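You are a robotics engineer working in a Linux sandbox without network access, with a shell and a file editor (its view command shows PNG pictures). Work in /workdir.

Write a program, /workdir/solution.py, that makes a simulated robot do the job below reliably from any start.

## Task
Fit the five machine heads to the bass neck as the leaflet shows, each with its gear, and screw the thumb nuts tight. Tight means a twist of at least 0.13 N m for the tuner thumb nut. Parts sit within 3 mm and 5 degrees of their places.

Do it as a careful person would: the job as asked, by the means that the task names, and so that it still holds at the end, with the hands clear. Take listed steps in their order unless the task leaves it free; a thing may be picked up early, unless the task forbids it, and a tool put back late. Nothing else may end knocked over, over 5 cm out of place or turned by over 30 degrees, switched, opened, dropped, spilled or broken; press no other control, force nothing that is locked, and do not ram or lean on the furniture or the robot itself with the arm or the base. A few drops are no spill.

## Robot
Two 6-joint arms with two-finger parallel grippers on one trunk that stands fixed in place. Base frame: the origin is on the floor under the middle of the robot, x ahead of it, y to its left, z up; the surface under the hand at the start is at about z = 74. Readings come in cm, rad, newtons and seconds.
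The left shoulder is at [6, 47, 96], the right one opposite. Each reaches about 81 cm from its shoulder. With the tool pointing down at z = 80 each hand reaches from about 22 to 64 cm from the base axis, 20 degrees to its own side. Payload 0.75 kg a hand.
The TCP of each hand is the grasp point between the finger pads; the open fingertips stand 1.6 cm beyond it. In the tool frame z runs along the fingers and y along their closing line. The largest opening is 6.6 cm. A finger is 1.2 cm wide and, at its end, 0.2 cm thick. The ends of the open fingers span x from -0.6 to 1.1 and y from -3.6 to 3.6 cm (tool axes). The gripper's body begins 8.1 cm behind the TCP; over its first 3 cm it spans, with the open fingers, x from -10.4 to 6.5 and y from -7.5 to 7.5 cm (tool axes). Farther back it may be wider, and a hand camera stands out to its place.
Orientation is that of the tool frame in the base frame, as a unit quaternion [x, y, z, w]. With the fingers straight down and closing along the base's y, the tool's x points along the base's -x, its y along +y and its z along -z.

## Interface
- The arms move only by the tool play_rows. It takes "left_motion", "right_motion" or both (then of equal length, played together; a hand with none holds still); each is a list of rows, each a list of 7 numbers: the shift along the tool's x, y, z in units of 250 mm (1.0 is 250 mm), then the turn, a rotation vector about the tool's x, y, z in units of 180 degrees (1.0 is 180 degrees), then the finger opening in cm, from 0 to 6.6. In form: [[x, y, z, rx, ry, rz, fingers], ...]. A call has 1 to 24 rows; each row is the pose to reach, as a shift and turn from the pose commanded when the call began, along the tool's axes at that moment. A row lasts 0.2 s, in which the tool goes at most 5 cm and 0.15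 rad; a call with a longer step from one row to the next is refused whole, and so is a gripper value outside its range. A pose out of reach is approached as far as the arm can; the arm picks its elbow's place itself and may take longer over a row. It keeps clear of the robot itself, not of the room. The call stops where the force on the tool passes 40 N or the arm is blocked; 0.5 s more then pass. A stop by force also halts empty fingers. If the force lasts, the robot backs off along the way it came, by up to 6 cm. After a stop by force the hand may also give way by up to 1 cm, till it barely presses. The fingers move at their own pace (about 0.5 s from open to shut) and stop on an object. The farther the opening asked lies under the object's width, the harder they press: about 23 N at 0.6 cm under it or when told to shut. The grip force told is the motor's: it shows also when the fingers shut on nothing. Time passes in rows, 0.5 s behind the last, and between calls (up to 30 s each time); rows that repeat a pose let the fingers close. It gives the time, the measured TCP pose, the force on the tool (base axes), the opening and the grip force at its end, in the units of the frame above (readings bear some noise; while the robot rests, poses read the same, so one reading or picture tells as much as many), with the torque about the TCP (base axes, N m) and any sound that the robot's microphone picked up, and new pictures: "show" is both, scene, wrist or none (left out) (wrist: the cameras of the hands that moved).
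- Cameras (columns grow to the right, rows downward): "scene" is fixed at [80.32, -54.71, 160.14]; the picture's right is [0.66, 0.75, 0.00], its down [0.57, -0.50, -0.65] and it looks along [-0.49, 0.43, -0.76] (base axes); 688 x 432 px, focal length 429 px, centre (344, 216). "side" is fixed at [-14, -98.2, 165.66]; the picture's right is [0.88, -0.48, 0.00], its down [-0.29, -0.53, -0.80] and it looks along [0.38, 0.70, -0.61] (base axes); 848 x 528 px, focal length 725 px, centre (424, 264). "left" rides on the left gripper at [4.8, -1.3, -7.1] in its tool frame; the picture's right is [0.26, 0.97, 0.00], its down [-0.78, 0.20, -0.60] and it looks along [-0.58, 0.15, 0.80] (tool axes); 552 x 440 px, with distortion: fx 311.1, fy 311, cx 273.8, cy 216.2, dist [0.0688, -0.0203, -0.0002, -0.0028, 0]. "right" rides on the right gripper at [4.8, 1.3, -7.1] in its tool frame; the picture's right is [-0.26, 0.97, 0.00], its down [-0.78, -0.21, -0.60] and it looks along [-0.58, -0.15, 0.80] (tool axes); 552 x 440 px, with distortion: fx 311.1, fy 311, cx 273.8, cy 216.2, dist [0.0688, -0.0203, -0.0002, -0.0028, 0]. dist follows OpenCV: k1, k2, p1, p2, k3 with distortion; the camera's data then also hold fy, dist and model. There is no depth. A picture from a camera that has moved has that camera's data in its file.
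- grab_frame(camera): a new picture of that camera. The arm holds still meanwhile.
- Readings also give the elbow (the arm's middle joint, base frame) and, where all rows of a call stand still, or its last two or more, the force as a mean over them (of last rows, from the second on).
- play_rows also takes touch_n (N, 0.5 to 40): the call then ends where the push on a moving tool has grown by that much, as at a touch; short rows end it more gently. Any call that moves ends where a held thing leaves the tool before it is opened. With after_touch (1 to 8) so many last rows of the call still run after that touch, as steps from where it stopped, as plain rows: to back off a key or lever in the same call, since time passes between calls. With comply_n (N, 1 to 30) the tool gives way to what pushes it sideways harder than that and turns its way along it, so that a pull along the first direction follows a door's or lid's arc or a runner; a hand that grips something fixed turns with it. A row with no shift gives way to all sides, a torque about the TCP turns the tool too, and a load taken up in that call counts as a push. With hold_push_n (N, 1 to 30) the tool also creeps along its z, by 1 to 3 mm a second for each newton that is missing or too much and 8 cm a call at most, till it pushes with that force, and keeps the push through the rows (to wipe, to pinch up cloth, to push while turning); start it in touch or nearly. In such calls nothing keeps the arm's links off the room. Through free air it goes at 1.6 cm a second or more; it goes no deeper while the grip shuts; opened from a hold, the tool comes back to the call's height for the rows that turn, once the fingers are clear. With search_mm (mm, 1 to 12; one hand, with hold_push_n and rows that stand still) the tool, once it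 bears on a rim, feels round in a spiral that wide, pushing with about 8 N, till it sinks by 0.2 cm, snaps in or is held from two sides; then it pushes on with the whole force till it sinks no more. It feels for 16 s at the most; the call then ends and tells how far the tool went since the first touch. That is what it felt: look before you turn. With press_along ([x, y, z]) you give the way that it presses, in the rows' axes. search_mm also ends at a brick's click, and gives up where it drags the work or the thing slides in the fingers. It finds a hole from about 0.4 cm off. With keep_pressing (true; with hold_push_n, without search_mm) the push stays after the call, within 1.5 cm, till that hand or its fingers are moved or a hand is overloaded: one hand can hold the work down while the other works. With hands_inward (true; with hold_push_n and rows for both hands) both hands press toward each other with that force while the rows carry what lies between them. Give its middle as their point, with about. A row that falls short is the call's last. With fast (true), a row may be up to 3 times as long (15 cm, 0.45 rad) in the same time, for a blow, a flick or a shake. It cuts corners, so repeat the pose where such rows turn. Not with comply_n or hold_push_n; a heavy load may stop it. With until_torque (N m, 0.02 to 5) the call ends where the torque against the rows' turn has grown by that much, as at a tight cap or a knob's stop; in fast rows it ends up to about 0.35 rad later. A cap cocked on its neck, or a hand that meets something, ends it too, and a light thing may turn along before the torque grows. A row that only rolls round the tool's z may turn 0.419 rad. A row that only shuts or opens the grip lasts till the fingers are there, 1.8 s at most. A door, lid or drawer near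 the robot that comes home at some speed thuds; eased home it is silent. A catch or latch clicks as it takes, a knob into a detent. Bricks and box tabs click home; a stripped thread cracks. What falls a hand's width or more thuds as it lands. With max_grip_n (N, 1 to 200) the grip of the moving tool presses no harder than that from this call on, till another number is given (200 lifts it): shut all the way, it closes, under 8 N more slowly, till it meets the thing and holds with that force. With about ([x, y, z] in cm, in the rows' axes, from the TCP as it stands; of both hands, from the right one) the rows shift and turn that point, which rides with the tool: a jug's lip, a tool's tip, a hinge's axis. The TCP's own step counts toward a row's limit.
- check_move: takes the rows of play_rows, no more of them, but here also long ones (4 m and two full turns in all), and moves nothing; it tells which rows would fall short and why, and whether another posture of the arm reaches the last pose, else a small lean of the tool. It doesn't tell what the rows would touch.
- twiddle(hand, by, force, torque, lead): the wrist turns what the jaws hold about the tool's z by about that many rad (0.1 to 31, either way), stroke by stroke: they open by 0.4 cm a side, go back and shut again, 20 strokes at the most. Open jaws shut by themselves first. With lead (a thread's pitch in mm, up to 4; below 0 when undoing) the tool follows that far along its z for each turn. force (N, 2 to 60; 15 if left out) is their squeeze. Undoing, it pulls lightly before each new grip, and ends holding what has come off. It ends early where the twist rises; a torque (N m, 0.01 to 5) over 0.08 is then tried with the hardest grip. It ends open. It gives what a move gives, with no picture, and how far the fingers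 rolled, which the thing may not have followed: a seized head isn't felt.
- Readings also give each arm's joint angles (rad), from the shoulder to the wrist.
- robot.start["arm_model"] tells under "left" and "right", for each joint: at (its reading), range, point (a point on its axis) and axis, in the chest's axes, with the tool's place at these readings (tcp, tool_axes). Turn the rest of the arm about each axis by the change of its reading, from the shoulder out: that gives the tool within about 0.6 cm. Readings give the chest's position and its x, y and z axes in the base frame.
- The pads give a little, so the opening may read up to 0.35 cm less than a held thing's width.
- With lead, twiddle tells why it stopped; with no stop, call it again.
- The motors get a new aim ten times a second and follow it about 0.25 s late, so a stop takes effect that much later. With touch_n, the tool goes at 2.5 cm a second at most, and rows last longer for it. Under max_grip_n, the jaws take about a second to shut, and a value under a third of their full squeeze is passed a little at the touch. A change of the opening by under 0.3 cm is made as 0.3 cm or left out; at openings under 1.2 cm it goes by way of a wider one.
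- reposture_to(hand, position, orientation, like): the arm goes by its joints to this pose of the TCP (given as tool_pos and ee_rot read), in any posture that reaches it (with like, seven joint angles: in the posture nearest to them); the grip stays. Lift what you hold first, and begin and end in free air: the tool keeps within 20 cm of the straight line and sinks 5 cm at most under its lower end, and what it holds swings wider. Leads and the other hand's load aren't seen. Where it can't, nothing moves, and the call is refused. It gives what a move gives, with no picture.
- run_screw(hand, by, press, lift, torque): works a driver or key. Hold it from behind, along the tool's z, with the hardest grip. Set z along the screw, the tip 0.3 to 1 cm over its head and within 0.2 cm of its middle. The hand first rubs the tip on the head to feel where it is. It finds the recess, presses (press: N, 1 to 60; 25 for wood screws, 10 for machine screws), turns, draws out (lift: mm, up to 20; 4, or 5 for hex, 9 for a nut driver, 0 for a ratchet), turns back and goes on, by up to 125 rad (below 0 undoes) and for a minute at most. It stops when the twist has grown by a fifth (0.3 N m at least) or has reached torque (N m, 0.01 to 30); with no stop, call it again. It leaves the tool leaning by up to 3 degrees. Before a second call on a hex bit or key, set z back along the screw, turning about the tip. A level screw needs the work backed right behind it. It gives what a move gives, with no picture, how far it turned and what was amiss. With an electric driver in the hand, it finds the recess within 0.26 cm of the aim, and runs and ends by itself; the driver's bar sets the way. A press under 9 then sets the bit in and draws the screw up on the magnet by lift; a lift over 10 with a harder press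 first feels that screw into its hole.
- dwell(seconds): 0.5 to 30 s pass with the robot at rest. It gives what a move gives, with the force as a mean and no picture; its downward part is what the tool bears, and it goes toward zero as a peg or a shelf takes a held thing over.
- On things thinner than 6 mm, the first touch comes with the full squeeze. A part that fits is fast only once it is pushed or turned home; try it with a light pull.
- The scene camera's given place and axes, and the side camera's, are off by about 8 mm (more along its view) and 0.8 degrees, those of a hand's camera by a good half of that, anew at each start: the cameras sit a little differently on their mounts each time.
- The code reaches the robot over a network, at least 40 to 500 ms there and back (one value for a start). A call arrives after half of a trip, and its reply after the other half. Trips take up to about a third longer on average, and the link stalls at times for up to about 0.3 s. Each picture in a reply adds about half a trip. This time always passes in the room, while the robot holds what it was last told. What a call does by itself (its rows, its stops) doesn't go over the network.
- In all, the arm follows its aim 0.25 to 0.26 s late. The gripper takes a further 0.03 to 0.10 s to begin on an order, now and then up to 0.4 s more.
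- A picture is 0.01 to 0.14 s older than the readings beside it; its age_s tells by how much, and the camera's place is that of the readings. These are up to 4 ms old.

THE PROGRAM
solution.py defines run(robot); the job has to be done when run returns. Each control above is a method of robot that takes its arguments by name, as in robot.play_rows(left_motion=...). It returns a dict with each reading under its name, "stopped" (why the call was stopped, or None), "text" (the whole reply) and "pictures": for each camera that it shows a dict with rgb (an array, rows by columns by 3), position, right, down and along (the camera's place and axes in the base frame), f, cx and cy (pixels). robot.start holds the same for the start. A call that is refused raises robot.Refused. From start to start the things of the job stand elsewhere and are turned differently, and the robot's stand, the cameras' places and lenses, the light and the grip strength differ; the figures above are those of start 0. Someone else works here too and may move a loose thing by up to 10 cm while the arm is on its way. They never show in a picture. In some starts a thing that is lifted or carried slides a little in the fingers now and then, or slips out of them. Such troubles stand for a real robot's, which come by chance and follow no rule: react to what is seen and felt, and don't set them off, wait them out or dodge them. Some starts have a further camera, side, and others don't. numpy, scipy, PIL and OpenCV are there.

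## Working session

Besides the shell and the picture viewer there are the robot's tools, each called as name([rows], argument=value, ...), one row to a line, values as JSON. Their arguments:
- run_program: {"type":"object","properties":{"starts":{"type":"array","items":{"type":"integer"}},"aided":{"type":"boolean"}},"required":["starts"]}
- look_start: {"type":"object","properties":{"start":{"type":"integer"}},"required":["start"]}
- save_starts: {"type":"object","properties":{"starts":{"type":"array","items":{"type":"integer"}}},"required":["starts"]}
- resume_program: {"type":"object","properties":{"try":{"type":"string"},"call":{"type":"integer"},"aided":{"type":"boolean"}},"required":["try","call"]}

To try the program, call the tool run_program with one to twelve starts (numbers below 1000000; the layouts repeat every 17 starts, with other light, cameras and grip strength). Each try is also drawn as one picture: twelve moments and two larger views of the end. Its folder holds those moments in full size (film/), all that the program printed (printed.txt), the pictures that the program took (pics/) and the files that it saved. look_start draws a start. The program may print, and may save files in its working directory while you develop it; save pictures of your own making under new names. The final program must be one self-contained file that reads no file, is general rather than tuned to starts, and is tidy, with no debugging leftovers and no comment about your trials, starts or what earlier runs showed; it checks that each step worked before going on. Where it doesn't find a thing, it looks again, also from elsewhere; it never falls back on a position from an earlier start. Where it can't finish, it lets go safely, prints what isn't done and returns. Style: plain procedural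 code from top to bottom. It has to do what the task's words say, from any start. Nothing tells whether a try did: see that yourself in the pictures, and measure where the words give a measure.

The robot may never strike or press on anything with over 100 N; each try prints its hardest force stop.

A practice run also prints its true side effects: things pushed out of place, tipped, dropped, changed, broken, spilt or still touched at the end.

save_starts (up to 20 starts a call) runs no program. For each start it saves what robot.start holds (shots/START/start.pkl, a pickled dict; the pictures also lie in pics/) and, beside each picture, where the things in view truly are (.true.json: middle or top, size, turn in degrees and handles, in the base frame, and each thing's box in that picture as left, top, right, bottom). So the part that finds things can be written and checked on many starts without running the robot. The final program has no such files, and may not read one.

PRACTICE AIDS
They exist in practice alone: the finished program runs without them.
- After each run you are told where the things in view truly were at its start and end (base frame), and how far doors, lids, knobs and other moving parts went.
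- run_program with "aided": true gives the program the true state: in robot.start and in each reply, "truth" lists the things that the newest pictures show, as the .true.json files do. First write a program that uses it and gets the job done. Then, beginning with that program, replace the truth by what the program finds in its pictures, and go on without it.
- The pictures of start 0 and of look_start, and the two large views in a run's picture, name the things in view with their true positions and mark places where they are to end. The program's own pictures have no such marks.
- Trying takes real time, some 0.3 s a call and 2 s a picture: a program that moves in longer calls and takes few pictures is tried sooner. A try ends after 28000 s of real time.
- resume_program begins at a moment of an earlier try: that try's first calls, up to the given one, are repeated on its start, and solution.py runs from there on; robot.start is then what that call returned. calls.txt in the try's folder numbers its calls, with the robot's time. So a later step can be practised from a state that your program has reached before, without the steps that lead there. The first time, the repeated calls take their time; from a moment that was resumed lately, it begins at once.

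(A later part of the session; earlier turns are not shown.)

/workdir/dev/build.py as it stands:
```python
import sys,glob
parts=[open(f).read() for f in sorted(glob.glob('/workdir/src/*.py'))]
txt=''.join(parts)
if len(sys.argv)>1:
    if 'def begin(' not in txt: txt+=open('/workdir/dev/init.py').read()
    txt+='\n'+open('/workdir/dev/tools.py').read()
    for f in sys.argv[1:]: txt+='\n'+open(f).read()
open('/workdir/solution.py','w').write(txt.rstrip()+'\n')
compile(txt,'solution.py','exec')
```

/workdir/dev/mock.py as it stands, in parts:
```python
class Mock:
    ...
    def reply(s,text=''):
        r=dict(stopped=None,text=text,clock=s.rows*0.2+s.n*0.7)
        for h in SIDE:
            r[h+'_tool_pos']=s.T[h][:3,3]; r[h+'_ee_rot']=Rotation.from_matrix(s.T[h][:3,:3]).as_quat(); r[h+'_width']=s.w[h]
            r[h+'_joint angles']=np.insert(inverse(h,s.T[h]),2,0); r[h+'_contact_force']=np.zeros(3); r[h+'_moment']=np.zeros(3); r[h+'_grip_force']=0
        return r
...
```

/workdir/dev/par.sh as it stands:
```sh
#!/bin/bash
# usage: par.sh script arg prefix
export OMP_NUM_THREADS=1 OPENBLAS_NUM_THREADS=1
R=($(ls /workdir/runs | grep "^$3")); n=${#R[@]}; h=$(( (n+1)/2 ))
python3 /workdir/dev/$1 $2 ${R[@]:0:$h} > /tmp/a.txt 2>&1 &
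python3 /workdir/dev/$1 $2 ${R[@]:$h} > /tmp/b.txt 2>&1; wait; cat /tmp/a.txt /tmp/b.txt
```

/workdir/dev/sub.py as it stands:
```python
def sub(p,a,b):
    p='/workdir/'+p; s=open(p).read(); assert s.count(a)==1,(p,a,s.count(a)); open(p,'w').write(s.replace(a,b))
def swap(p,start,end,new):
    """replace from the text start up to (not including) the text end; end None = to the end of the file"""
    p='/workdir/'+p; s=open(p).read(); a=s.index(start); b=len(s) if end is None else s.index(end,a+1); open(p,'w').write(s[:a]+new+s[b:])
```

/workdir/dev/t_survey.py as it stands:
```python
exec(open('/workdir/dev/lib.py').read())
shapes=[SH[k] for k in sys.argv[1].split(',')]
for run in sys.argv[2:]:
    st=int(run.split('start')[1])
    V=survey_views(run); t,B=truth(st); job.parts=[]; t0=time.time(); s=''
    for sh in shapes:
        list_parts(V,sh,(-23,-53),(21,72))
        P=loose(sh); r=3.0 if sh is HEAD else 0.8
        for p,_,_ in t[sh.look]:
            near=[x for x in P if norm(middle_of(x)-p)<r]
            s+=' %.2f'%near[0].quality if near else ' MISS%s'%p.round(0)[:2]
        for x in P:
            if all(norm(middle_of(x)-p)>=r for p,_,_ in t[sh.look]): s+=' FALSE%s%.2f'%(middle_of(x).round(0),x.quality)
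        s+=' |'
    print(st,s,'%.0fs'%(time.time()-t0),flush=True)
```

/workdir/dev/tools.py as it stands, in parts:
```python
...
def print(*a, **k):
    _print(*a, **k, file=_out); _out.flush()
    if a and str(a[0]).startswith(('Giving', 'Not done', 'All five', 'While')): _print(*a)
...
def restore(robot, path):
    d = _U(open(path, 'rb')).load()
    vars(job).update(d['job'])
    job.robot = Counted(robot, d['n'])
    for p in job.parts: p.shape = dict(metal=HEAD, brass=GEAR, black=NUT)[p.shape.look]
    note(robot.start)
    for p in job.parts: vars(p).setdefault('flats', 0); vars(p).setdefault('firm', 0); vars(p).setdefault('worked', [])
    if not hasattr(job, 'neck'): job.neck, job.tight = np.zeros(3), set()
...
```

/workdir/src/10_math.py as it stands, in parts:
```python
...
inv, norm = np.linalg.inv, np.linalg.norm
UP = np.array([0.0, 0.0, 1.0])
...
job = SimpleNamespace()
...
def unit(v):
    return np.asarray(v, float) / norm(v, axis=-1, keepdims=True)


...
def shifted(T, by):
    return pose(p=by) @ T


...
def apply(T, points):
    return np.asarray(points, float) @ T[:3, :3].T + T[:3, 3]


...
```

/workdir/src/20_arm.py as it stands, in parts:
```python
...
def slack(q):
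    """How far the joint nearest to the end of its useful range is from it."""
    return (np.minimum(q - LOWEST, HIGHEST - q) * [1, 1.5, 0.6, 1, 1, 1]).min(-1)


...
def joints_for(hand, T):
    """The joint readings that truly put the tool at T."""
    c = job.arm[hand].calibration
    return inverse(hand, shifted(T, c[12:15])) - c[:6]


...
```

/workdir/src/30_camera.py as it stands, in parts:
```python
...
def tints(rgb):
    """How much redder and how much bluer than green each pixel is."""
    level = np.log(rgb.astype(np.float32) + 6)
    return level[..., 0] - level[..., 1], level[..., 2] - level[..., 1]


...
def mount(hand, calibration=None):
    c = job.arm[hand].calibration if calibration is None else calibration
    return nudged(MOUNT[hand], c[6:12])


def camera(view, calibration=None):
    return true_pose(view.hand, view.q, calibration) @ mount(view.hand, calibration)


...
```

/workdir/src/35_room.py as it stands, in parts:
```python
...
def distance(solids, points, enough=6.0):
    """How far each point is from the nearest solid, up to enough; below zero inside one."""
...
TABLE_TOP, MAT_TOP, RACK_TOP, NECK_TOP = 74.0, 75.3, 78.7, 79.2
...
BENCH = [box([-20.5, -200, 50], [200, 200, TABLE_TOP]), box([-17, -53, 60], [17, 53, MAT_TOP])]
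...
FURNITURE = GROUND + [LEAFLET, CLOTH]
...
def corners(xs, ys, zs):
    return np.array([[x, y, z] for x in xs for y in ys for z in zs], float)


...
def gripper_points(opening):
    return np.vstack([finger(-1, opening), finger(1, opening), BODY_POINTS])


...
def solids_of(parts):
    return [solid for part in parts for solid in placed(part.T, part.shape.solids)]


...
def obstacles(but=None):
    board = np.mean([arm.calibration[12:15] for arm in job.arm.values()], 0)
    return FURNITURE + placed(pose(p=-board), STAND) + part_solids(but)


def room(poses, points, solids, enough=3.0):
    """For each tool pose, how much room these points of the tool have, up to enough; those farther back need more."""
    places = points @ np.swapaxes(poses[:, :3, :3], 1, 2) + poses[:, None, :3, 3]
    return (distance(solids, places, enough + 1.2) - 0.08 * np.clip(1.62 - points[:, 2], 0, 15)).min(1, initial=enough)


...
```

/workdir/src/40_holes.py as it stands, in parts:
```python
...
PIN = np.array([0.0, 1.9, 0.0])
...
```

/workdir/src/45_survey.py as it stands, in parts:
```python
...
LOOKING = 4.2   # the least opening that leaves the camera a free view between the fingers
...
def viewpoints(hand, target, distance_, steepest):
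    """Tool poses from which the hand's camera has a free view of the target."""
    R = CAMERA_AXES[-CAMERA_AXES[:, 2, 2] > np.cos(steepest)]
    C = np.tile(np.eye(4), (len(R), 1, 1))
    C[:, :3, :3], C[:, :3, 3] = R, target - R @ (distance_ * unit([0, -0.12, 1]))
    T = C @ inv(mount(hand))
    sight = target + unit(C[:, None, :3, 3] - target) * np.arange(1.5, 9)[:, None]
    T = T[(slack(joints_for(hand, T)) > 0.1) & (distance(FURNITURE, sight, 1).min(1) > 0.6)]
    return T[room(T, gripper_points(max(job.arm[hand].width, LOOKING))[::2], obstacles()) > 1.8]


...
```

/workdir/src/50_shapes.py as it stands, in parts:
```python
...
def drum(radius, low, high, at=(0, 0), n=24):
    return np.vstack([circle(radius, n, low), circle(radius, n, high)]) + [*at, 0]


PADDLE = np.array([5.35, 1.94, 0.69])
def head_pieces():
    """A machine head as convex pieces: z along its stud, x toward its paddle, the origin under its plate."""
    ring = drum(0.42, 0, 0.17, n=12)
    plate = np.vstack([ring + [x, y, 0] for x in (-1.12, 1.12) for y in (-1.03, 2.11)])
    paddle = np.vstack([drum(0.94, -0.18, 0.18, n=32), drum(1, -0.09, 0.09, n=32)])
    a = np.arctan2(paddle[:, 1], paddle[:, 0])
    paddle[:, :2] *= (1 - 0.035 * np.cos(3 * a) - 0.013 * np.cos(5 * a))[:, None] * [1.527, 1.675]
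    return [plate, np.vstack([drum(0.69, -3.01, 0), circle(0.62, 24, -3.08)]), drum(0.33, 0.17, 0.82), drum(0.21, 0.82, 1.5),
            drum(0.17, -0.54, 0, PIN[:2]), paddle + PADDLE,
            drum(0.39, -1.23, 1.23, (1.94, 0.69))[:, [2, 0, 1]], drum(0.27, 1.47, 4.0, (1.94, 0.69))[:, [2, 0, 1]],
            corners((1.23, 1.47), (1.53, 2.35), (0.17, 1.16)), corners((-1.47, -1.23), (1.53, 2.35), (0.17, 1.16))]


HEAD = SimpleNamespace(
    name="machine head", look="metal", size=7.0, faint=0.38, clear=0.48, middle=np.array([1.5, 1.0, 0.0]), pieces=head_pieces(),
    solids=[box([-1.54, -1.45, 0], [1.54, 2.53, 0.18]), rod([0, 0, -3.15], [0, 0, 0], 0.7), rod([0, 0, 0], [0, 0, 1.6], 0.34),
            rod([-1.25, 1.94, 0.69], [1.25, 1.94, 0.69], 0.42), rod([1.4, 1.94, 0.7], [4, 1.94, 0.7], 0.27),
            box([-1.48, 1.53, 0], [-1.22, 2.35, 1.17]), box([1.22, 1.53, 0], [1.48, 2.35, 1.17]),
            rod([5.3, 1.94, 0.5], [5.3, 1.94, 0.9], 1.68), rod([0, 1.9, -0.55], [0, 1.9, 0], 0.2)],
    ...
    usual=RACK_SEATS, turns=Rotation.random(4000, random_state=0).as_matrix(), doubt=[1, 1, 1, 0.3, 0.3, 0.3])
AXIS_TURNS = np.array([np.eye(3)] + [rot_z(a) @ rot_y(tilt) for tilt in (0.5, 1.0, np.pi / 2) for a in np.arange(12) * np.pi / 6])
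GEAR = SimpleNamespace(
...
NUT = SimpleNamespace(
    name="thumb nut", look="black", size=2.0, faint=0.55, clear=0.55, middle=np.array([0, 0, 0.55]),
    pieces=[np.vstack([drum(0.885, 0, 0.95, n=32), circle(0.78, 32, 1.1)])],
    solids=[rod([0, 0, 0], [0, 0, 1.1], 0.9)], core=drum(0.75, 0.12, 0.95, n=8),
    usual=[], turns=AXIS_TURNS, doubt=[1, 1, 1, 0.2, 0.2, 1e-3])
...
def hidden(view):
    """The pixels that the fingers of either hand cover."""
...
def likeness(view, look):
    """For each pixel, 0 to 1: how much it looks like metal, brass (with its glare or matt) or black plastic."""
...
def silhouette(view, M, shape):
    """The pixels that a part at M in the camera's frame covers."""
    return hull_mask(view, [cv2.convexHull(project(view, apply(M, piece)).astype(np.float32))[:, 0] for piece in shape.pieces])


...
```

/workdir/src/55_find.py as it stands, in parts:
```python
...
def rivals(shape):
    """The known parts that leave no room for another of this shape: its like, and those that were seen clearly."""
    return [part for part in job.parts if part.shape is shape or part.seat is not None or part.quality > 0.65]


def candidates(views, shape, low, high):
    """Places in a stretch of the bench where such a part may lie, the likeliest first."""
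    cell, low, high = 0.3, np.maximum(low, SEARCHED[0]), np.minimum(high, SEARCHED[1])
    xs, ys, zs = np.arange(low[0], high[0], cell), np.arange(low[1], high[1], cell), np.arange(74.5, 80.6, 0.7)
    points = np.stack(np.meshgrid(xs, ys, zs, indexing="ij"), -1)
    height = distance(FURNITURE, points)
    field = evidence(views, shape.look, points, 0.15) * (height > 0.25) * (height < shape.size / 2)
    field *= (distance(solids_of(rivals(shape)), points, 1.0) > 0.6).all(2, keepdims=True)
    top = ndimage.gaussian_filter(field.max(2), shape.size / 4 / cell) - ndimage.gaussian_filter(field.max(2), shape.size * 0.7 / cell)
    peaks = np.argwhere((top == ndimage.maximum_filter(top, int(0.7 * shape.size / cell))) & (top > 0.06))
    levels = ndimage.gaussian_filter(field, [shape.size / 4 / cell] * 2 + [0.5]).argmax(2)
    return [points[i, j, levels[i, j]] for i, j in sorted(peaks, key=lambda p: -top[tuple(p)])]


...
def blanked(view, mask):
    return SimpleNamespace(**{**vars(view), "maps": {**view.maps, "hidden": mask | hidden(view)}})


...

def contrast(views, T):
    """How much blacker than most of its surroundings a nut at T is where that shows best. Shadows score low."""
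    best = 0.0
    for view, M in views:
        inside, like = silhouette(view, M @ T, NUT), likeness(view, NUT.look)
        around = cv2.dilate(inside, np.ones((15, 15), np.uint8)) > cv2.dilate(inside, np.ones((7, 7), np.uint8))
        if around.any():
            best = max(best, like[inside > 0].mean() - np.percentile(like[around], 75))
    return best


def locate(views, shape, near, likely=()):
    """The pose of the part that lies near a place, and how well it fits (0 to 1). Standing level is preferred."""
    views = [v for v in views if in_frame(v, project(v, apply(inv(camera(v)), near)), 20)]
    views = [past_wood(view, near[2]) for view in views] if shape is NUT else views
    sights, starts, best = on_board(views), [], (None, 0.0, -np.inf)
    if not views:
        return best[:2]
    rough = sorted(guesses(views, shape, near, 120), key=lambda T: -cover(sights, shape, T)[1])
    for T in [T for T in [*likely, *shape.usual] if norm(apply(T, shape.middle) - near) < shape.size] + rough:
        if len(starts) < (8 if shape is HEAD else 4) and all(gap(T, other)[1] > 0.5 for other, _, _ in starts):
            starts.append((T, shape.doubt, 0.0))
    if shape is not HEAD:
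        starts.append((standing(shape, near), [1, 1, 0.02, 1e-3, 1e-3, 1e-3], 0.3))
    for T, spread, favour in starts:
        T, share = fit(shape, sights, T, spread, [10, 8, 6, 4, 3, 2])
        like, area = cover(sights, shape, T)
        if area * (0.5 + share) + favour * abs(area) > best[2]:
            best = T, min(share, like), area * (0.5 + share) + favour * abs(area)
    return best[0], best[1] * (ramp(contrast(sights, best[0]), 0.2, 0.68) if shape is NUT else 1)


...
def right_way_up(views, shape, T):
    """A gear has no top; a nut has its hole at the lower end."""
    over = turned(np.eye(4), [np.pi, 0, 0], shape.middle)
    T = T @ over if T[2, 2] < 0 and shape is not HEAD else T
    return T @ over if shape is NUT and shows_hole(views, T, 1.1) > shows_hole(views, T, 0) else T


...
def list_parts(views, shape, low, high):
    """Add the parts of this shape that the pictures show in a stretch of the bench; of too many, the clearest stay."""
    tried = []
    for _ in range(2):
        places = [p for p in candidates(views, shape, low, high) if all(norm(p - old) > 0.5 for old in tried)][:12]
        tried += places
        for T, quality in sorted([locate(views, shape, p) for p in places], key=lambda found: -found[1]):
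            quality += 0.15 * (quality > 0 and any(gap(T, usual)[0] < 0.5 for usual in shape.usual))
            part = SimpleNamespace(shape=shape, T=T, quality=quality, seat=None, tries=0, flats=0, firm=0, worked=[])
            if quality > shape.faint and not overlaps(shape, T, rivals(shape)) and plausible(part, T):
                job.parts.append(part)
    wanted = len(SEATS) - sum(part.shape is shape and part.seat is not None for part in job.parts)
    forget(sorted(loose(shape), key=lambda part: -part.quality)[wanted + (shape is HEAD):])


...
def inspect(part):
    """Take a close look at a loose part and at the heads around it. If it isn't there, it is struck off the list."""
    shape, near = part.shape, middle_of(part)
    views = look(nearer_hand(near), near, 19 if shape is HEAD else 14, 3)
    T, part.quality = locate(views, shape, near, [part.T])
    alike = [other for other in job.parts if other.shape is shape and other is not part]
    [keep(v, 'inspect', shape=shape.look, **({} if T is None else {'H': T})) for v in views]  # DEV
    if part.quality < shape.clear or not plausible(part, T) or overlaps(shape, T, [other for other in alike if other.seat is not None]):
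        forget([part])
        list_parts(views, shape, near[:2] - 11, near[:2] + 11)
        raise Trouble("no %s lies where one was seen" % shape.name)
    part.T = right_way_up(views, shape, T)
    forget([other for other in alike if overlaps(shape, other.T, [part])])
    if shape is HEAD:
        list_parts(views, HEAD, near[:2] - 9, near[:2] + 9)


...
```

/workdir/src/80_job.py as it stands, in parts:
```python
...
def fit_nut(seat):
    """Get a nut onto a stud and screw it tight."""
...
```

View /workdir/v/b.png

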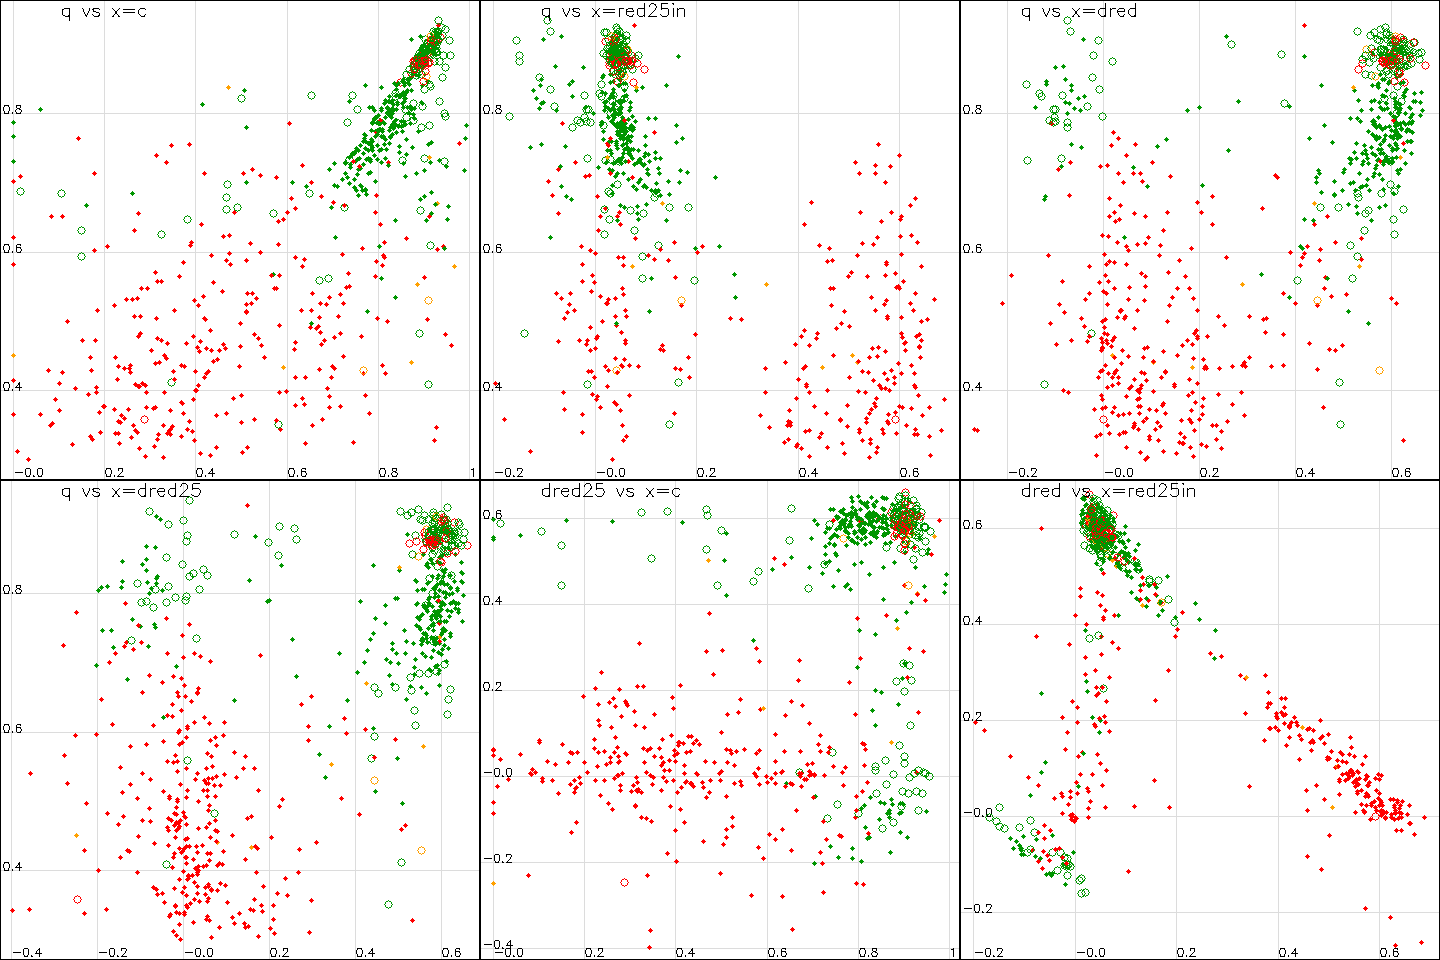

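```bash
cd /workdir && cat > dev/t_nutfeat3.py <<'E'
exec(open('/workdir/dev/t_nutfeat2.py').read().split('def scat')[0])
ramp=lambda v,a,b: np.clip((v-a)/(b-a),0,1)
def new(d):
    r=d['rows']; return d['q']*np.max(np.maximum(ramp(r[:,0],.2,.68)*ramp(r[:,1],.42,.28),ramp(r[:,3]-r[:,1],.25,.45)))
old=lambda d: d['q']*ramp(d['c'],.2,.68)
for name,f in (('old',old),('new',new)):
    print(name,'true missed',sum(d['off']<.8 and f(d)<.55 for d in D),'false',sum(d['off']>=2 and d['q']<0.8 and f(d)>=.55 for d in D))
for d in D:
    if d['off']<.8 and new(d)<.58 or d['off']>=.8 and d['q']<.8 and new(d)>.5: print('T' if d['off']<.8 else 'F',d['run'],d['n'],d['tag'],d['m'].round(1),'q %.2f new %.2f old %.2f'%(d['q'],new(d),old(d)),len(d['rows']),'tilt %.2f'%d['tilt'])
E
python3 dev/t_nutfeat3.py
```

```text
old true missed 31 false 33
new true missed 7 false 20
F 045_start1 70 survey [-6.9 28.7 76.5] q 0.61 new 0.61 old 0.61 3 tilt 0.15
T 045_start10 705 inspect [-18.1  10.   74.8] q 0.48 new 0.48 old 0.48 3 tilt 1.00
T 045_start10 1186 inspect [-18.   10.1  74.8] q 0.41 new 0.41 old 0.41 3 tilt 1.00
F 045_start11 71 survey [-13.5  30.3  76.8] q 0.66 new 0.58 old 0.58 2 tilt 0.75
F 045_start14 71 survey [-10.5  23.4  75.9] q 0.59 new 0.52 old 0.52 2 tilt 1.00
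F 045_start15 71 survey [-9.7 30.6 76.1] q 0.54 new 0.54 old 0.54 3 tilt 0.85
F 045_start15 1204 survey [14.1 13.9 75.8] q 0.77 new 0.77 old 0.77 1 tilt 1.00
F 045_start15 1280 survey [13.4 12.2 76.3] q 0.60 new 0.60 old 0.60 1 tilt 0.70
F 045_start2 69 survey [-7.3 30.8 76.1] q 0.51 new 0.51 old 0.51 3 tilt 0.91
T 045_start2 428 survey [-0.7  0.3 75.9] q 0.53 new 0.35 old 0.53 1 tilt 0.03
F 045_start2 474 survey [ -0.1 -29.1  76.6] q 0.58 new 0.58 old 0.58 3 tilt 0.90
F 045_start4 69 survey [-12.   22.   76.6] q 0.50 new 0.50 old 0.50 2 tilt 0.51
F 045_start6 71 survey [-14.7  31.4  76. ] q 0.62 new 0.62 old 0.62 2 tilt 0.21
F 045_start9 69 survey [-5.7 60.4 75.2] q 0.68 new 0.68 old 0.68 2 tilt 0.14
F 050_start17 71 survey [-6.6 18.1 76.2] q 0.71 new 0.55 old 0.55 2 tilt 0.11
F 050_start17 1071 survey [-2.2 15.1 79.1] q 0.65 new 0.65 old 0.65 1 tilt 0.83
F 050_start17 1124 survey [-1.  13.9 77.1] q 0.67 new 0.67 old 0.67 2 tilt 0.81
T 050_start17 1132 inspect [-0.8 12.8 76.4] q 0.56 new 0.56 old 0.55 1 tilt 0.67
F 050_start17 1164 survey [ -0.1 -29.4  77.8] q 0.76 new 0.76 old 0.76 1 tilt 0.67
F 050_start17 1209 survey [-0.2 13.4 75.9] q 0.55 new 0.55 old 0.55 2 tilt 1.00
F 050_start17 1250 survey [  0.1 -30.9  77.2] q 0.74 new 0.74 old 0.74 1 tilt 0.76
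T 050_start17 1437 survey [-1.  13.1 75.8] q 0.57 new 0.57 old 0.44 1 tilt 1.00
T 050_start17 1451 inspect [-1.  13.  75.9] q 0.59 new 0.57 old 0.00 1 tilt 1.00
T 050_start17 1485 inspect [-1.  13.  75.8] q 0.41 new 0.41 old 0.13 2 tilt 1.00
T 050_start17 1543 inspect [-1.  12.9 75.8] q 0.56 new 0.56 old 0.56 1 tilt 1.00
F 050_start17 1567 survey [-1.1 14.6 78.1] q 0.56 new 0.56 old 0.56 1 tilt 0.56
F 050_start17 1629 survey [-1.7 14.8 78.1] q 0.64 new 0.64 old 0.64 1 tilt 0.97
F 050_start17 1668 inspect [-1.  13.9 77.1] q 0.53 new 0.53 old 0.53 2 tilt 0.69
T 050_start17 1717 survey [-0.9 13.1 75.8] q 0.56 new 0.56 old 0.56 3 tilt 1.00
F 050_start17 1717 survey [-1.5 15.3 77.8] q 0.60 new 0.60 old 0.34 1 tilt 0.50
T 050_start17 1724 inspect [-1.  12.9 75.9] q 0.35 new 0.35 old 0.28 2 tilt 1.00
F 050_start17 1785 survey [-1.3 15.1 77.8] q 0.60 new 0.60 old 0.60 1 tilt 0.50
F 050_start18 734 survey [ 7.7 -1.8 79.2] q 0.59 new 0.59 old 0.54 1 tilt 0.34
F 050_start19 68 survey [-7.2 30.5 75.8] q 0.58 new 0.58 old 0.58 3 tilt 0.93
F 050_start19 68 survey [-7.2 30.5 75.7] q 0.59 new 0.59 old 0.59 3 tilt 0.93
T 050_start19 95 survey [ -0.1 -29.4  75.9] q 0.50 new 0.50 old 0.47 3 tilt 1.00
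F 050_start20 71 survey [-15.3  13.2  76.2] q 0.71 new 0.50 old 0.50 1 tilt 0.15
F 050_start21 72 survey [-14.4  46.2  75.8] q 0.53 new 0.52 old 0.52 2 tilt 0.35
F 050_start24 334 survey [-13.6  -8.   75.8] q 0.79 new 0.79 old 0.79 4 tilt 1.00
T 050_start24 334 survey [  0.3 -16.9  75.9] q 0.51 new 0.51 old 0.51 1 tilt 1.00
F 050_start30 1240 survey [-10.4  -3.9  75.7] q 0.73 new 0.73 old 0.73 4 tilt 1.00
F 050_start31 72 survey [-15.2  44.6  75.9] q 0.68 new 0.67 old 0.67 2 tilt 0.01
F 050_start32 70 survey [-4.  60.1 75.3] q 0.79 new 0.66 old 0.66 2 tilt 0.10
F 050_start63 70 survey [-10.8  30.5  76.8] q 0.50 new 0.50 old 0.50 3 tilt 0.39
```

```bash
cd /workdir && cat src/35_room.py | sed -n 1,220p
```

```text
# ---------------------------------------------------------------- keeping clear

def box(low, high):
    low, high = np.array(low, float), np.array(high, float)
    return SimpleNamespace(T=pose(p=(low + high) / 2), half=(high - low) / 2, round=False)


def rod(start, end, radius):
    start, end = np.array(start, float), np.array(end, float)
    R = Rotation.align_vectors([end - start], [UP])[0].as_matrix()
    return SimpleNamespace(T=pose(R, (start + end) / 2), half=np.array([radius, radius, norm(end - start) / 2]), round=True)


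def plank(start, end, width, low, high):
    """A level box on the left of the line from start to end."""
    along = end - start
    return placed(pose(rot_z(np.arctan2(along[1], along[0])), [*start, 0]), [box([0, 0, low], [norm(along), width, high])])[0]


def placed(T, solids):
    return [SimpleNamespace(T=T @ s.T, half=s.half, round=s.round) for s in solids]


def shrunk(solids, by):
    return [SimpleNamespace(T=s.T, half=s.half - by, round=s.round) for s in solids]


def distance(solids, points, enough=6.0):
    """How far each point is from the nearest solid, up to enough; below zero inside one."""
    flat = np.ascontiguousarray(points.reshape(-1, 3).T, np.float32)
    least = np.full(flat.shape[1], enough, np.float32)
    lowest, highest = flat.min(1, initial=1e6), flat.max(1, initial=-1e6)
    for s in solids:
        R, middle, half = (v.astype(np.float32) for v in (s.T[:3, :3], s.T[:3, 3], s.half))
        reach = abs(R) @ half + np.float32(enough)
        low, high = middle - reach, middle + reach
        if (low < highest).all() and (high > lowest).all():
            near = np.flatnonzero(((flat > low[:, None]) & (flat < high[:, None])).all(0))
            x, y, z = abs(R.T @ (flat[:, near] - middle[:, None]))
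            x, y, z = (np.hypot(x, y) - half[0], -enough, z - half[2]) if s.round else (x - half[0], y - half[1], z - half[2])
            outside = np.sqrt(np.maximum(x, 0) ** 2 + np.maximum(y, 0) ** 2 + np.maximum(z, 0) ** 2)
            least[near] = np.minimum(least[near], outside + np.minimum(np.maximum(np.maximum(x, y), z), 0))
    return least.reshape(points.shape[:-1])


TABLE_TOP, MAT_TOP, RACK_TOP, NECK_TOP = 74.0, 75.3, 78.7, 79.2
PEGS = [np.array([-6.2, -3.5 - 5.6 * k, 76.1]) for k in range(5)]
BENCH = [box([-20.5, -200, 50], [200, 200, TABLE_TOP]), box([-17, -53, 60], [17, 53, MAT_TOP])]
HEADSTOCK_EDGE = np.array([(6.3, 3), (8.3, 7.3), (8.5, 17), (7.5, 22.5), (4.6, 26.2), (1.5, 26.2), (-0.2, 23.5), (-0.3, 16), (-1, 8.3), (1.6, 3)])
NECK = [rod([3.95 + side * heel, -50, z], [3.95 + side * top, 4, z], radius)
        for side in (-1, 1) for heel, top, z, radius in [(2.65, 1.35, 77.8, 0.9), (1.3, 0.5, 78.15, 1.1)]] + [
    box([0.3, -1.5, 75], [7.6, 1.5, 78.1]), box([-1, -47, 75], [9, -41, 78.2]), box([1.6, 3, 77.6], [6.3, 23.6, NECK_TOP])] + [
    plank(start, end, 2.6, 77.6, NECK_TOP) for start, end in zip(HEADSTOCK_EDGE, HEADSTOCK_EDGE[1:])]
RACKS = [box([-6.1, 38.6, 75], [-1.9, 51.3, RACK_TOP]), box([9.9, 31.4, 75], [14.1, 51.3, RACK_TOP])]
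LEAFLET, CLOTH = box([18, -25, 74], [45, 25, 100]), box([19, 25, 74], [45, 70, 80])
WOOD = BENCH[1:] + NECK + RACKS
GROUND = BENCH + NECK + RACKS + [rod(peg - UP, peg + 0.3 * UP, 0.6) for peg in PEGS]
FURNITURE = GROUND + [LEAFLET, CLOTH]
STAND = [box([-30, -70, 0], [16, 70, 89.3]), rod([0, 0, 89], [0, 0, 180], 7)] + [   # the robot's own, in the base frame
    rod(shoulder(hand) - 8 * UP, shoulder(hand) + 4 * UP, 9) for hand in SIDE]
CLUTTER = box([-22, -60, 74], [18, 70, 81.8])   # all that may lie on the bench
WAYS_OUT = [(0, 0), (3, 0), (6, 0), (6, 4), (10, 0), (10, 6), (15, 4), (15, 12), (5, 15), (22, 12)]   # up, and back

# A finger in the tool's frame, from its tip back: z, least x, greatest x, thickness.
FINGER = np.array([[1.62, -0.12, 0.9, 0.17], [0, -0.8, 1.35, 0.68], [-2, -1.55, 1.95, 1.45],
                   [-4, -2.3, 2.55, 2.1], [-5.4, -2.7, 3.3, 2.25], [-6.3, -2.5, 3.1, 2.25]])
LEVELS = np.array([1.62, 1.1, 0.5, -0.2, -1, -2, -3, -4, -5.4, -6.3])
# The fingers' rail, the camera, the motor's housing and the wrist.
BODY = [box([-3.5, -7.6, -9.5], [2.7, 7.6, -7.3]), box([2.7, -2.5, -9], [6.7, 2.5, -6.6]),
        box([-11, -2.5, -13.7], [-3.5, 2.5, -9.3]), box([-4, -4, -22], [4, 4, -9.5])]


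def corners(xs, ys, zs):
    return np.array([[x, y, z] for x in xs for y in ys for z in zs], float)


def skin(solids, spacing):
    """Points on the surface of these solids."""
    points = []
    for s in solids:
        grid = corners(*[np.linspace(-1, 1, int(2 * half / spacing) + 2) for half in s.half])
        grid = grid[abs(grid).max(1) == 1]
        if s.round:
            grid[:, :2] *= (abs(grid[:, :2]).max(1) / (norm(grid[:, :2], axis=1) + 1e-9))[:, None]
        points.append(apply(s.T, grid * s.half))
    return np.vstack(points)


BODY_POINTS = np.vstack([skin(BODY[:3], 2.3), skin(BODY[3:], 6)])


def finger(side, opening, levels=LEVELS):
    rows = np.stack([np.interp(-levels, -FINGER[:, 0], column) for column in FINGER.T], 1)
    return np.array([[low + (high - low) * x, side * (opening / 2 + y * thick), z]
                     for z, low, high, thick in rows for x in (0, 0.5, 1) for y in (0, 1)])


def gripper_points(opening):
    return np.vstack([finger(-1, opening), finger(1, opening), BODY_POINTS])


def hand_points(hand, opening):
    """Points on the gripper and on what it holds."""
    arm = job.arm[hand]
    held = [apply(arm.hold, skin(arm.part.shape.solids, 1.0))] if arm.part else []
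    return np.vstack([gripper_points(opening)] + held)


def gripper_solids(opening):
    rings = [finger(side, opening).reshape(len(LEVELS), -1, 3) for side in (-1, 1)]
    return BODY + [box(f[k:k + 2].min((0, 1)), f[k:k + 2].max((0, 1))) for f in rings for k in range(len(LEVELS) - 1)]


def arm_solids(hand):
    arm = job.arm[hand]
    start, _, elbow, wrist = links(hand, arm.q + arm.calibration[:6])[1][:4] - arm.calibration[12:15] + [0, 0, 1e-6]
    held = placed(arm.hold, arm.part.shape.solids) if arm.part else []
    return [rod(start, elbow, 4.5), rod(elbow, wrist, 4.5)] + placed(tool(hand), gripper_solids(arm.width) + held)


def solids_of(parts):
    return [solid for part in parts for solid in placed(part.T, part.shape.solids)]


def part_solids(but=None):
    """The parts that no hand holds."""
    return solids_of([p for p in job.parts if p is not but and all(p is not arm.part for arm in job.arm.values())])


def obstacles(but=None):
    board = np.mean([arm.calibration[12:15] for arm in job.arm.values()], 0)
    return FURNITURE + placed(pose(p=-board), STAND) + part_solids(but)


def room(poses, points, solids, enough=3.0):
    """For each tool pose, how much room these points of the tool have, up to enough; those farther back need more."""
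    places = points @ np.swapaxes(poses[:, :3, :3], 1, 2) + poses[:, None, :3, 3]
    return (distance(solids, places, enough + 1.2) - 0.08 * np.clip(1.62 - points[:, 2], 0, 15)).min(1, initial=enough)


def joint_way(a, b):
    n = int(abs(b - a).max() / 0.05) + 1
    return a + (b - a) * (np.arange(1, n + 1) / n)[:, None]


def thinned(hand, path):
    """As few of these joint readings as the longest row allows."""
    kept, poses, last, q = [], [forward(hand, q) for q in path], job.arm[hand].read, job.arm[hand].q
    for k, T in enumerate(poses):
        if k == len(path) - 1 or max(*gap(last, poses[k + 1]) / np.array([4.2, 0.125]), *abs(path[k + 1] - q) / 0.25) > 1:
            kept.append(path[k])
            last, q = T, path[k]
    return kept


def way_out(hand, q, rise, back):
    """Joint readings from q upward, and then back toward the shoulder."""
    T = true_pose(hand, q)
    home = unit((shoulder(hand) - forward(hand, q)[:3, 3]) * [1, 1, 0])
    shares = np.linspace(0, 1, int(rise + back) + 1)[1:, None]
    offsets = rise * np.sqrt(shares) * UP + back * shares ** 2 * home
    return np.vstack([q] + [joints_for(hand, shifted(T, by)) for by in offsets])


def raised(q, angle):
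    """Joint readings from q on, with the shoulder alone lifting the arm."""
    return q - np.arange(0, angle, 0.015)[:, None] * [0, 1, 0, 0, 0, 0]


def workable(path):
    return slack(path).min() >= min(slack(path[0]) - 0.01, 0) and abs(np.diff(path, axis=0)).max(initial=0) < 0.6


def travel(hand, goal, opening=None):
    """Go to the goal, over whatever lies between."""
    arm = job.arm[hand]
    points, near = hand_points(hand, max(arm.width, opening or 0)), obstacles() + arm_solids(OTHER[hand])
    need = min(1.0, *room(np.array([tool(hand), goal]), points, near) - 0.15)
    clutter = [CLUTTER] if gap(tool(hand), goal)[0] > 8 else []

    def free(path, solids, least):
        return room(np.array([true_pose(hand, q) for q in path]), points, solids).min() > least

    outs = []
    for q in (arm.q, joints_for(hand, goal)):
        ways = [way_out(hand, q, rise, back) for rise, back in WAYS_OUT] + [raised(q, angle) for angle in (0.2, 0.35)]
        outs.append([way for way in ways if workable(way) and free(way[-1:], clutter, 0.5)])
    for first, last in sorted(((a, b) for a in outs[0] for b in outs[1]), key=lambda pair: len(pair[0]) + len(pair[1])):
        across = joint_way(first[-1], last[-1])
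        path = np.vstack([first[1:], across, last[-2::-1]])
        if free(across[::2], clutter, 0.5) and free(path, near, need):
            return follow(hand, thinned(hand, path), opening)
    raise Trouble("no free way for the %s hand" % hand)


def withdraw(hand):
    """Get the hand out of a tight spot by the short way that leaves it the most room; after a stop, by another."""
    arm, tried = job.arm[hand], []
    for _ in range(3):
        T, points, near = tool(hand), hand_points(hand, arm.width), obstacles() + arm_solids(OTHER[hand])
        home = unit((shoulder(hand) - arm.read[:3, 3]) * [1, 1, 0])
        ways = [joints_for(hand, np.array([shifted(T, by * unit(direction)) for by in np.arange(0, 5, 0.6)]))
                for direction in (UP, -T[:3, 2], UP - T[:3, 2], UP + home)] + [raised(arm.q, 0.1)]
        merits = [room(np.array([true_pose(hand, q) for q in way]), points, near, 1.0).mean()
                  if workable(way) and k not in tried else -np.inf for k, way in enumerate(ways)]
        tried.append(int(np.argmax(merits)))
        try:
            return follow(hand, ways[tried[-1]][1:])
        except Trouble as trouble:
            print("While drawing back:", trouble)
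    raise Trouble("the %s hand is stuck" % hand)


def park(hand):
    s = SIDE[hand]
    goal = true_pose(hand, inverse(hand, pose(rot_z(s * 0.3) @ DOWN, [27, -s * 42, 100])))
    if gap(tool(hand), goal)[0] > 3:
        travel(hand, goal)
```

```bash
cd /workdir && cat > /tmp/p.py <<'E'
exec(open('/workdir/dev/sub.py').read())
sub('src/50_shapes.py','''            drum(0.17, -0.54, 0, PIN[:2]), paddle + PADDLE,
            drum(0.39, -1.23, 1.23, (1.94, 0.69))[:, [2, 0, 1]], drum(0.27, 1.47, 4.0, (1.94, 0.69))[:, [2, 0, 1]],
            corners((1.23, 1.47), (1.53, 2.35), (0.17, 1.16)), corners((-1.47, -1.23), (1.53, 2.35), (0.17, 1.16))]
''','''            drum(0.17, -0.54, 0, PIN[:2]), drum(0.39, -1.23, 1.23, (1.94, 0.69))[:, [2, 0, 1]],
            corners((1.23, 1.47), (1.53, 2.35), (0.17, 1.16)), corners((-1.47, -1.23), (1.53, 2.35), (0.17, 1.16)),
            drum(0.27, 1.47, 4.0, (1.94, 0.69))[:, [2, 0, 1]], paddle + PADDLE]
''')
sub('src/50_shapes.py','''AXIS_TURNS =''','''OVERHANG = SimpleNamespace(pieces=HEAD.pieces[-2:])   # the paddle and its shaft, which stand out over the mat
AXIS_TURNS =''')
sub('src/45_survey.py','''    """Tool poses from which the hand's camera has a free view of the target."""''','''    """Tool poses from which the hand's camera has a free view of the target, or else the least hindered ones."""''')
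sub('src/45_survey.py','''    sight = target + unit(C[:, None, :3, 3] - target) * np.arange(1.5, 9)[:, None]
    T = T[(slack(joints_for(hand, T)) > 0.1) & (distance(FURNITURE, sight, 1).min(1) > 0.6)]
    return T[room(T, gripper_points(max(job.arm[hand].width, LOOKING))[::2], obstacles()) > 1.8]
''','''    T = T[slack(joints_for(hand, T)) > 0.1]
    T = T[room(T, gripper_points(max(job.arm[hand].width, LOOKING))[::2], obstacles()) > 1.8]
    sight = target + unit((T @ mount(hand))[:, None, :3, 3] - target) * np.arange(1.5, 9, 0.5)[:, None]
    above = [part for part in job.parts if part.seat is not None and target[2] < NECK_TOP - 1]
    free = distance(FURNITURE + solids_of(above), sight, 1).min(1)
    return T[free > min(0.6, free.max(initial=-1) - 0.3)]
''')
sub('src/55_find.py','''    field *= (distance(solids_of(rivals(shape)), points, 1.0) > 0.6).all(2, keepdims=True)
''','''    field *= (distance(solids_of([part for part in rivals(shape) if part.seat is None]), points, 1.0) > 0.6).all(2, keepdims=True)
    field *= distance(solids_of([part for part in job.parts if part.seat is not None]), points, 1.0) > 0.6
''')
swap('src/55_find.py','def contrast(views, T):','def locate(','''def past_paddles(view):
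    """The view with the paddles of the fitted machine heads blanked out."""
    mask, M = hidden(view), inv(camera(view))
    for part in job.parts:
        if part.shape is HEAD and part.seat is not None:
            mask = mask | cv2.dilate(silhouette(view, M @ part.T, OVERHANG), np.ones((7, 7), np.uint8))
    return blanked(view, mask)


def stands_out(views, T):
    """0 to 1: whether some picture shows a nut at T blacker, or less red, than its surroundings. Shadows stay red."""
    best = 0.0
    for view, M in views:
        whole = silhouette(view, M @ T, NUT)
        ring = cv2.dilate(whole, np.ones((15, 15), np.uint8)) > cv2.dilate(whole, np.ones((7, 7), np.uint8))
        inside, around = whole > hidden(view), ring > hidden(view)
        if inside.sum() > max(0.4 * whole.sum(), 20) and around.sum() > 10:
            like, red = likeness(view, NUT.look), tints(cv2.GaussianBlur(view.rgb * view.gains, (0, 0), 0.7))[0]
            greyest = np.percentile(red[inside], 25)
            blacker = ramp(like[inside].mean() - np.percentile(like[ring], 75), 0.2, 0.68) * ramp(greyest, 0.42, 0.28)
            best = max(best, blacker, ramp(np.percentile(red[around], 25) - greyest, 0.25, 0.45))
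    return best


''')
sub('src/55_find.py','(ramp(contrast(sights, best[0]), 0.2, 0.68) if shape is NUT else 1)','(stands_out(sights, best[0]) if shape is NUT else 1)')
sub('src/55_find.py','''    tried = []
    for _ in range(2):''','''    views, tried = [past_paddles(view) for view in views], []
    for _ in range(2):''')
sub('src/55_find.py','''    T, part.quality = locate(views, shape, near, [part.T])
''','''    T, part.quality = locate([past_paddles(view) for view in views], shape, near, [part.T])
''')
sub('src/55_find.py','''    part.T = right_way_up(views, shape, T)
''','''    sunk = 0 if shape is HEAD else max(-distance(BENCH, apply(T, shape.pieces[0])).min(), 0)
    part.T = shifted(right_way_up(views, shape, T), sunk * UP)
''')
sub('src/50_shapes.py','faint=0.55, clear=0.55','faint=0.55, clear=0.48')
E
python3 /tmp/p.py && cat exp/e24.py && grep -n "contrast" src/*.py dev/*.py | grep -v nutfeat
```

```text
@guarded
def run(robot):
    restore(robot,'/workdir/runs/045_start15/cp_nut3.pkl')
    fit_nut(4)
    print('END', job.robot.n, job.reply['clock'])
dev/t_under3.py:10:    print(n,T[:3,3].round(2),'share %.2f cover %.2f contrast %.2f'%(share,cover(S,NUT,T)[0],contrast(S,T)),'locate %.2f'%locate(V,NUT,near)[1])
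```

```bash
cd /workdir && cat > exp/e26.py <<'E'
@guarded
def run(robot):
    restore(robot,'/workdir/runs/050_start17/cp_nut3.pkl')
    fit_nut(4)
    print('END', job.robot.n, job.reply['clock'])
E
python3 dev/build.py exp/e26.py; (dev/par.sh t_survey.py metal,brass,black 050_ > /tmp/surv.txt 2>&1 &)
```

```text
(no output)
```

resume_program(try="050_start17", call=1413)

```text
start 17: the program ran to its end; ended at 4133 s after 315 calls; force stops 5, the hardest at 42 N; side effects: none; picture: runs/051_start17/film.png
truly, at the start (base frame, cm): machine head middle [43.3, 39.9, 75.2], turned 135.0 degrees; tuner gear middle [36.9, -21.0, 76.4], turned -90.0 degrees; machine head middle [50.1, 26.8, 76.5], turned 110.0 degrees; tuner gear middle [36.9, -26.6, 76.4], turned -90.0 degrees; machine head middle [34.9, 2.4, 76.5], turned -120.0 degrees; tuner gear middle [36.9, -32.2, 76.4], turned -90.0 degrees; machine head middle [34.3, 33.2, 75.6], turned -36.0 degrees; tuner gear middle [36.9, -37.8, 76.4], turned -90.0 degrees; machine head middle [37.0, 16.7, 76.5], turned 176.0 degrees; tuner gear middle [36.9, -43.4, 76.4], turned -90.0 degrees; tuner thumb nut middle [36.4, -9.4, 75.8], turned -165.0 degrees; tuner thumb nut middle [53.8, -21.8, 75.8], turned 47.0 degrees; tuner thumb nut middle [29.3, -8.7, 75.8], turned 109.0 degrees; tuner thumb nut middle [43.0, -35.1, 75.8], turned -118.0 degrees; tuner thumb nut middle [43.1, -48.1, 75.8], turned -50.0 degrees; neck work board middle [43.1, -17.5, 76.3], turned -90.0 degrees
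truly, at the end (base frame, cm): machine head middle [42.5, 2.6, 78.4], turned -90.0 degrees; tuner gear middle [49.4, -0.2, 79.7], turned -153.0 degrees; machine head middle [42.5, -9.1, 78.4], turned -87.0 degrees; tuner gear middle [49.3, -6.0, 79.7], turned -112.0 degrees; machine head middle [52.1, 0.7, 78.4], turned 87.0 degrees; tuner gear middle [45.1, -7.9, 79.7], turned -24.0 degrees; machine head middle [42.5, -3.3, 78.4], turned -88.0 degrees; tuner gear middle [45.2, 3.6, 79.7], turned -166.0 degrees; machine head middle [52.1, -5.0, 78.4], turned 87.0 degrees; tuner gear middle [45.1, -2.1, 79.7], turned 32.0 degrees; tuner thumb nut middle [42.1, -4.5, 75.8], turned -159.0 degrees; tuner thumb nut middle [49.3, -5.9, 80.6], turned 55.0 degrees; tuner thumb nut middle [49.3, -0.2, 80.6], turned 64.0 degrees; tuner thumb nut middle [45.1, -8.0, 80.6], turned -156.0 degrees; tuner thumb nut middle [45.1, -2.2, 80.6], turned -84.0 degrees; neck work board middle [43.2, -17.5, 76.3], turned -90.0 degrees
FAILED Trouble("a thumb nut can't be fitted")
```

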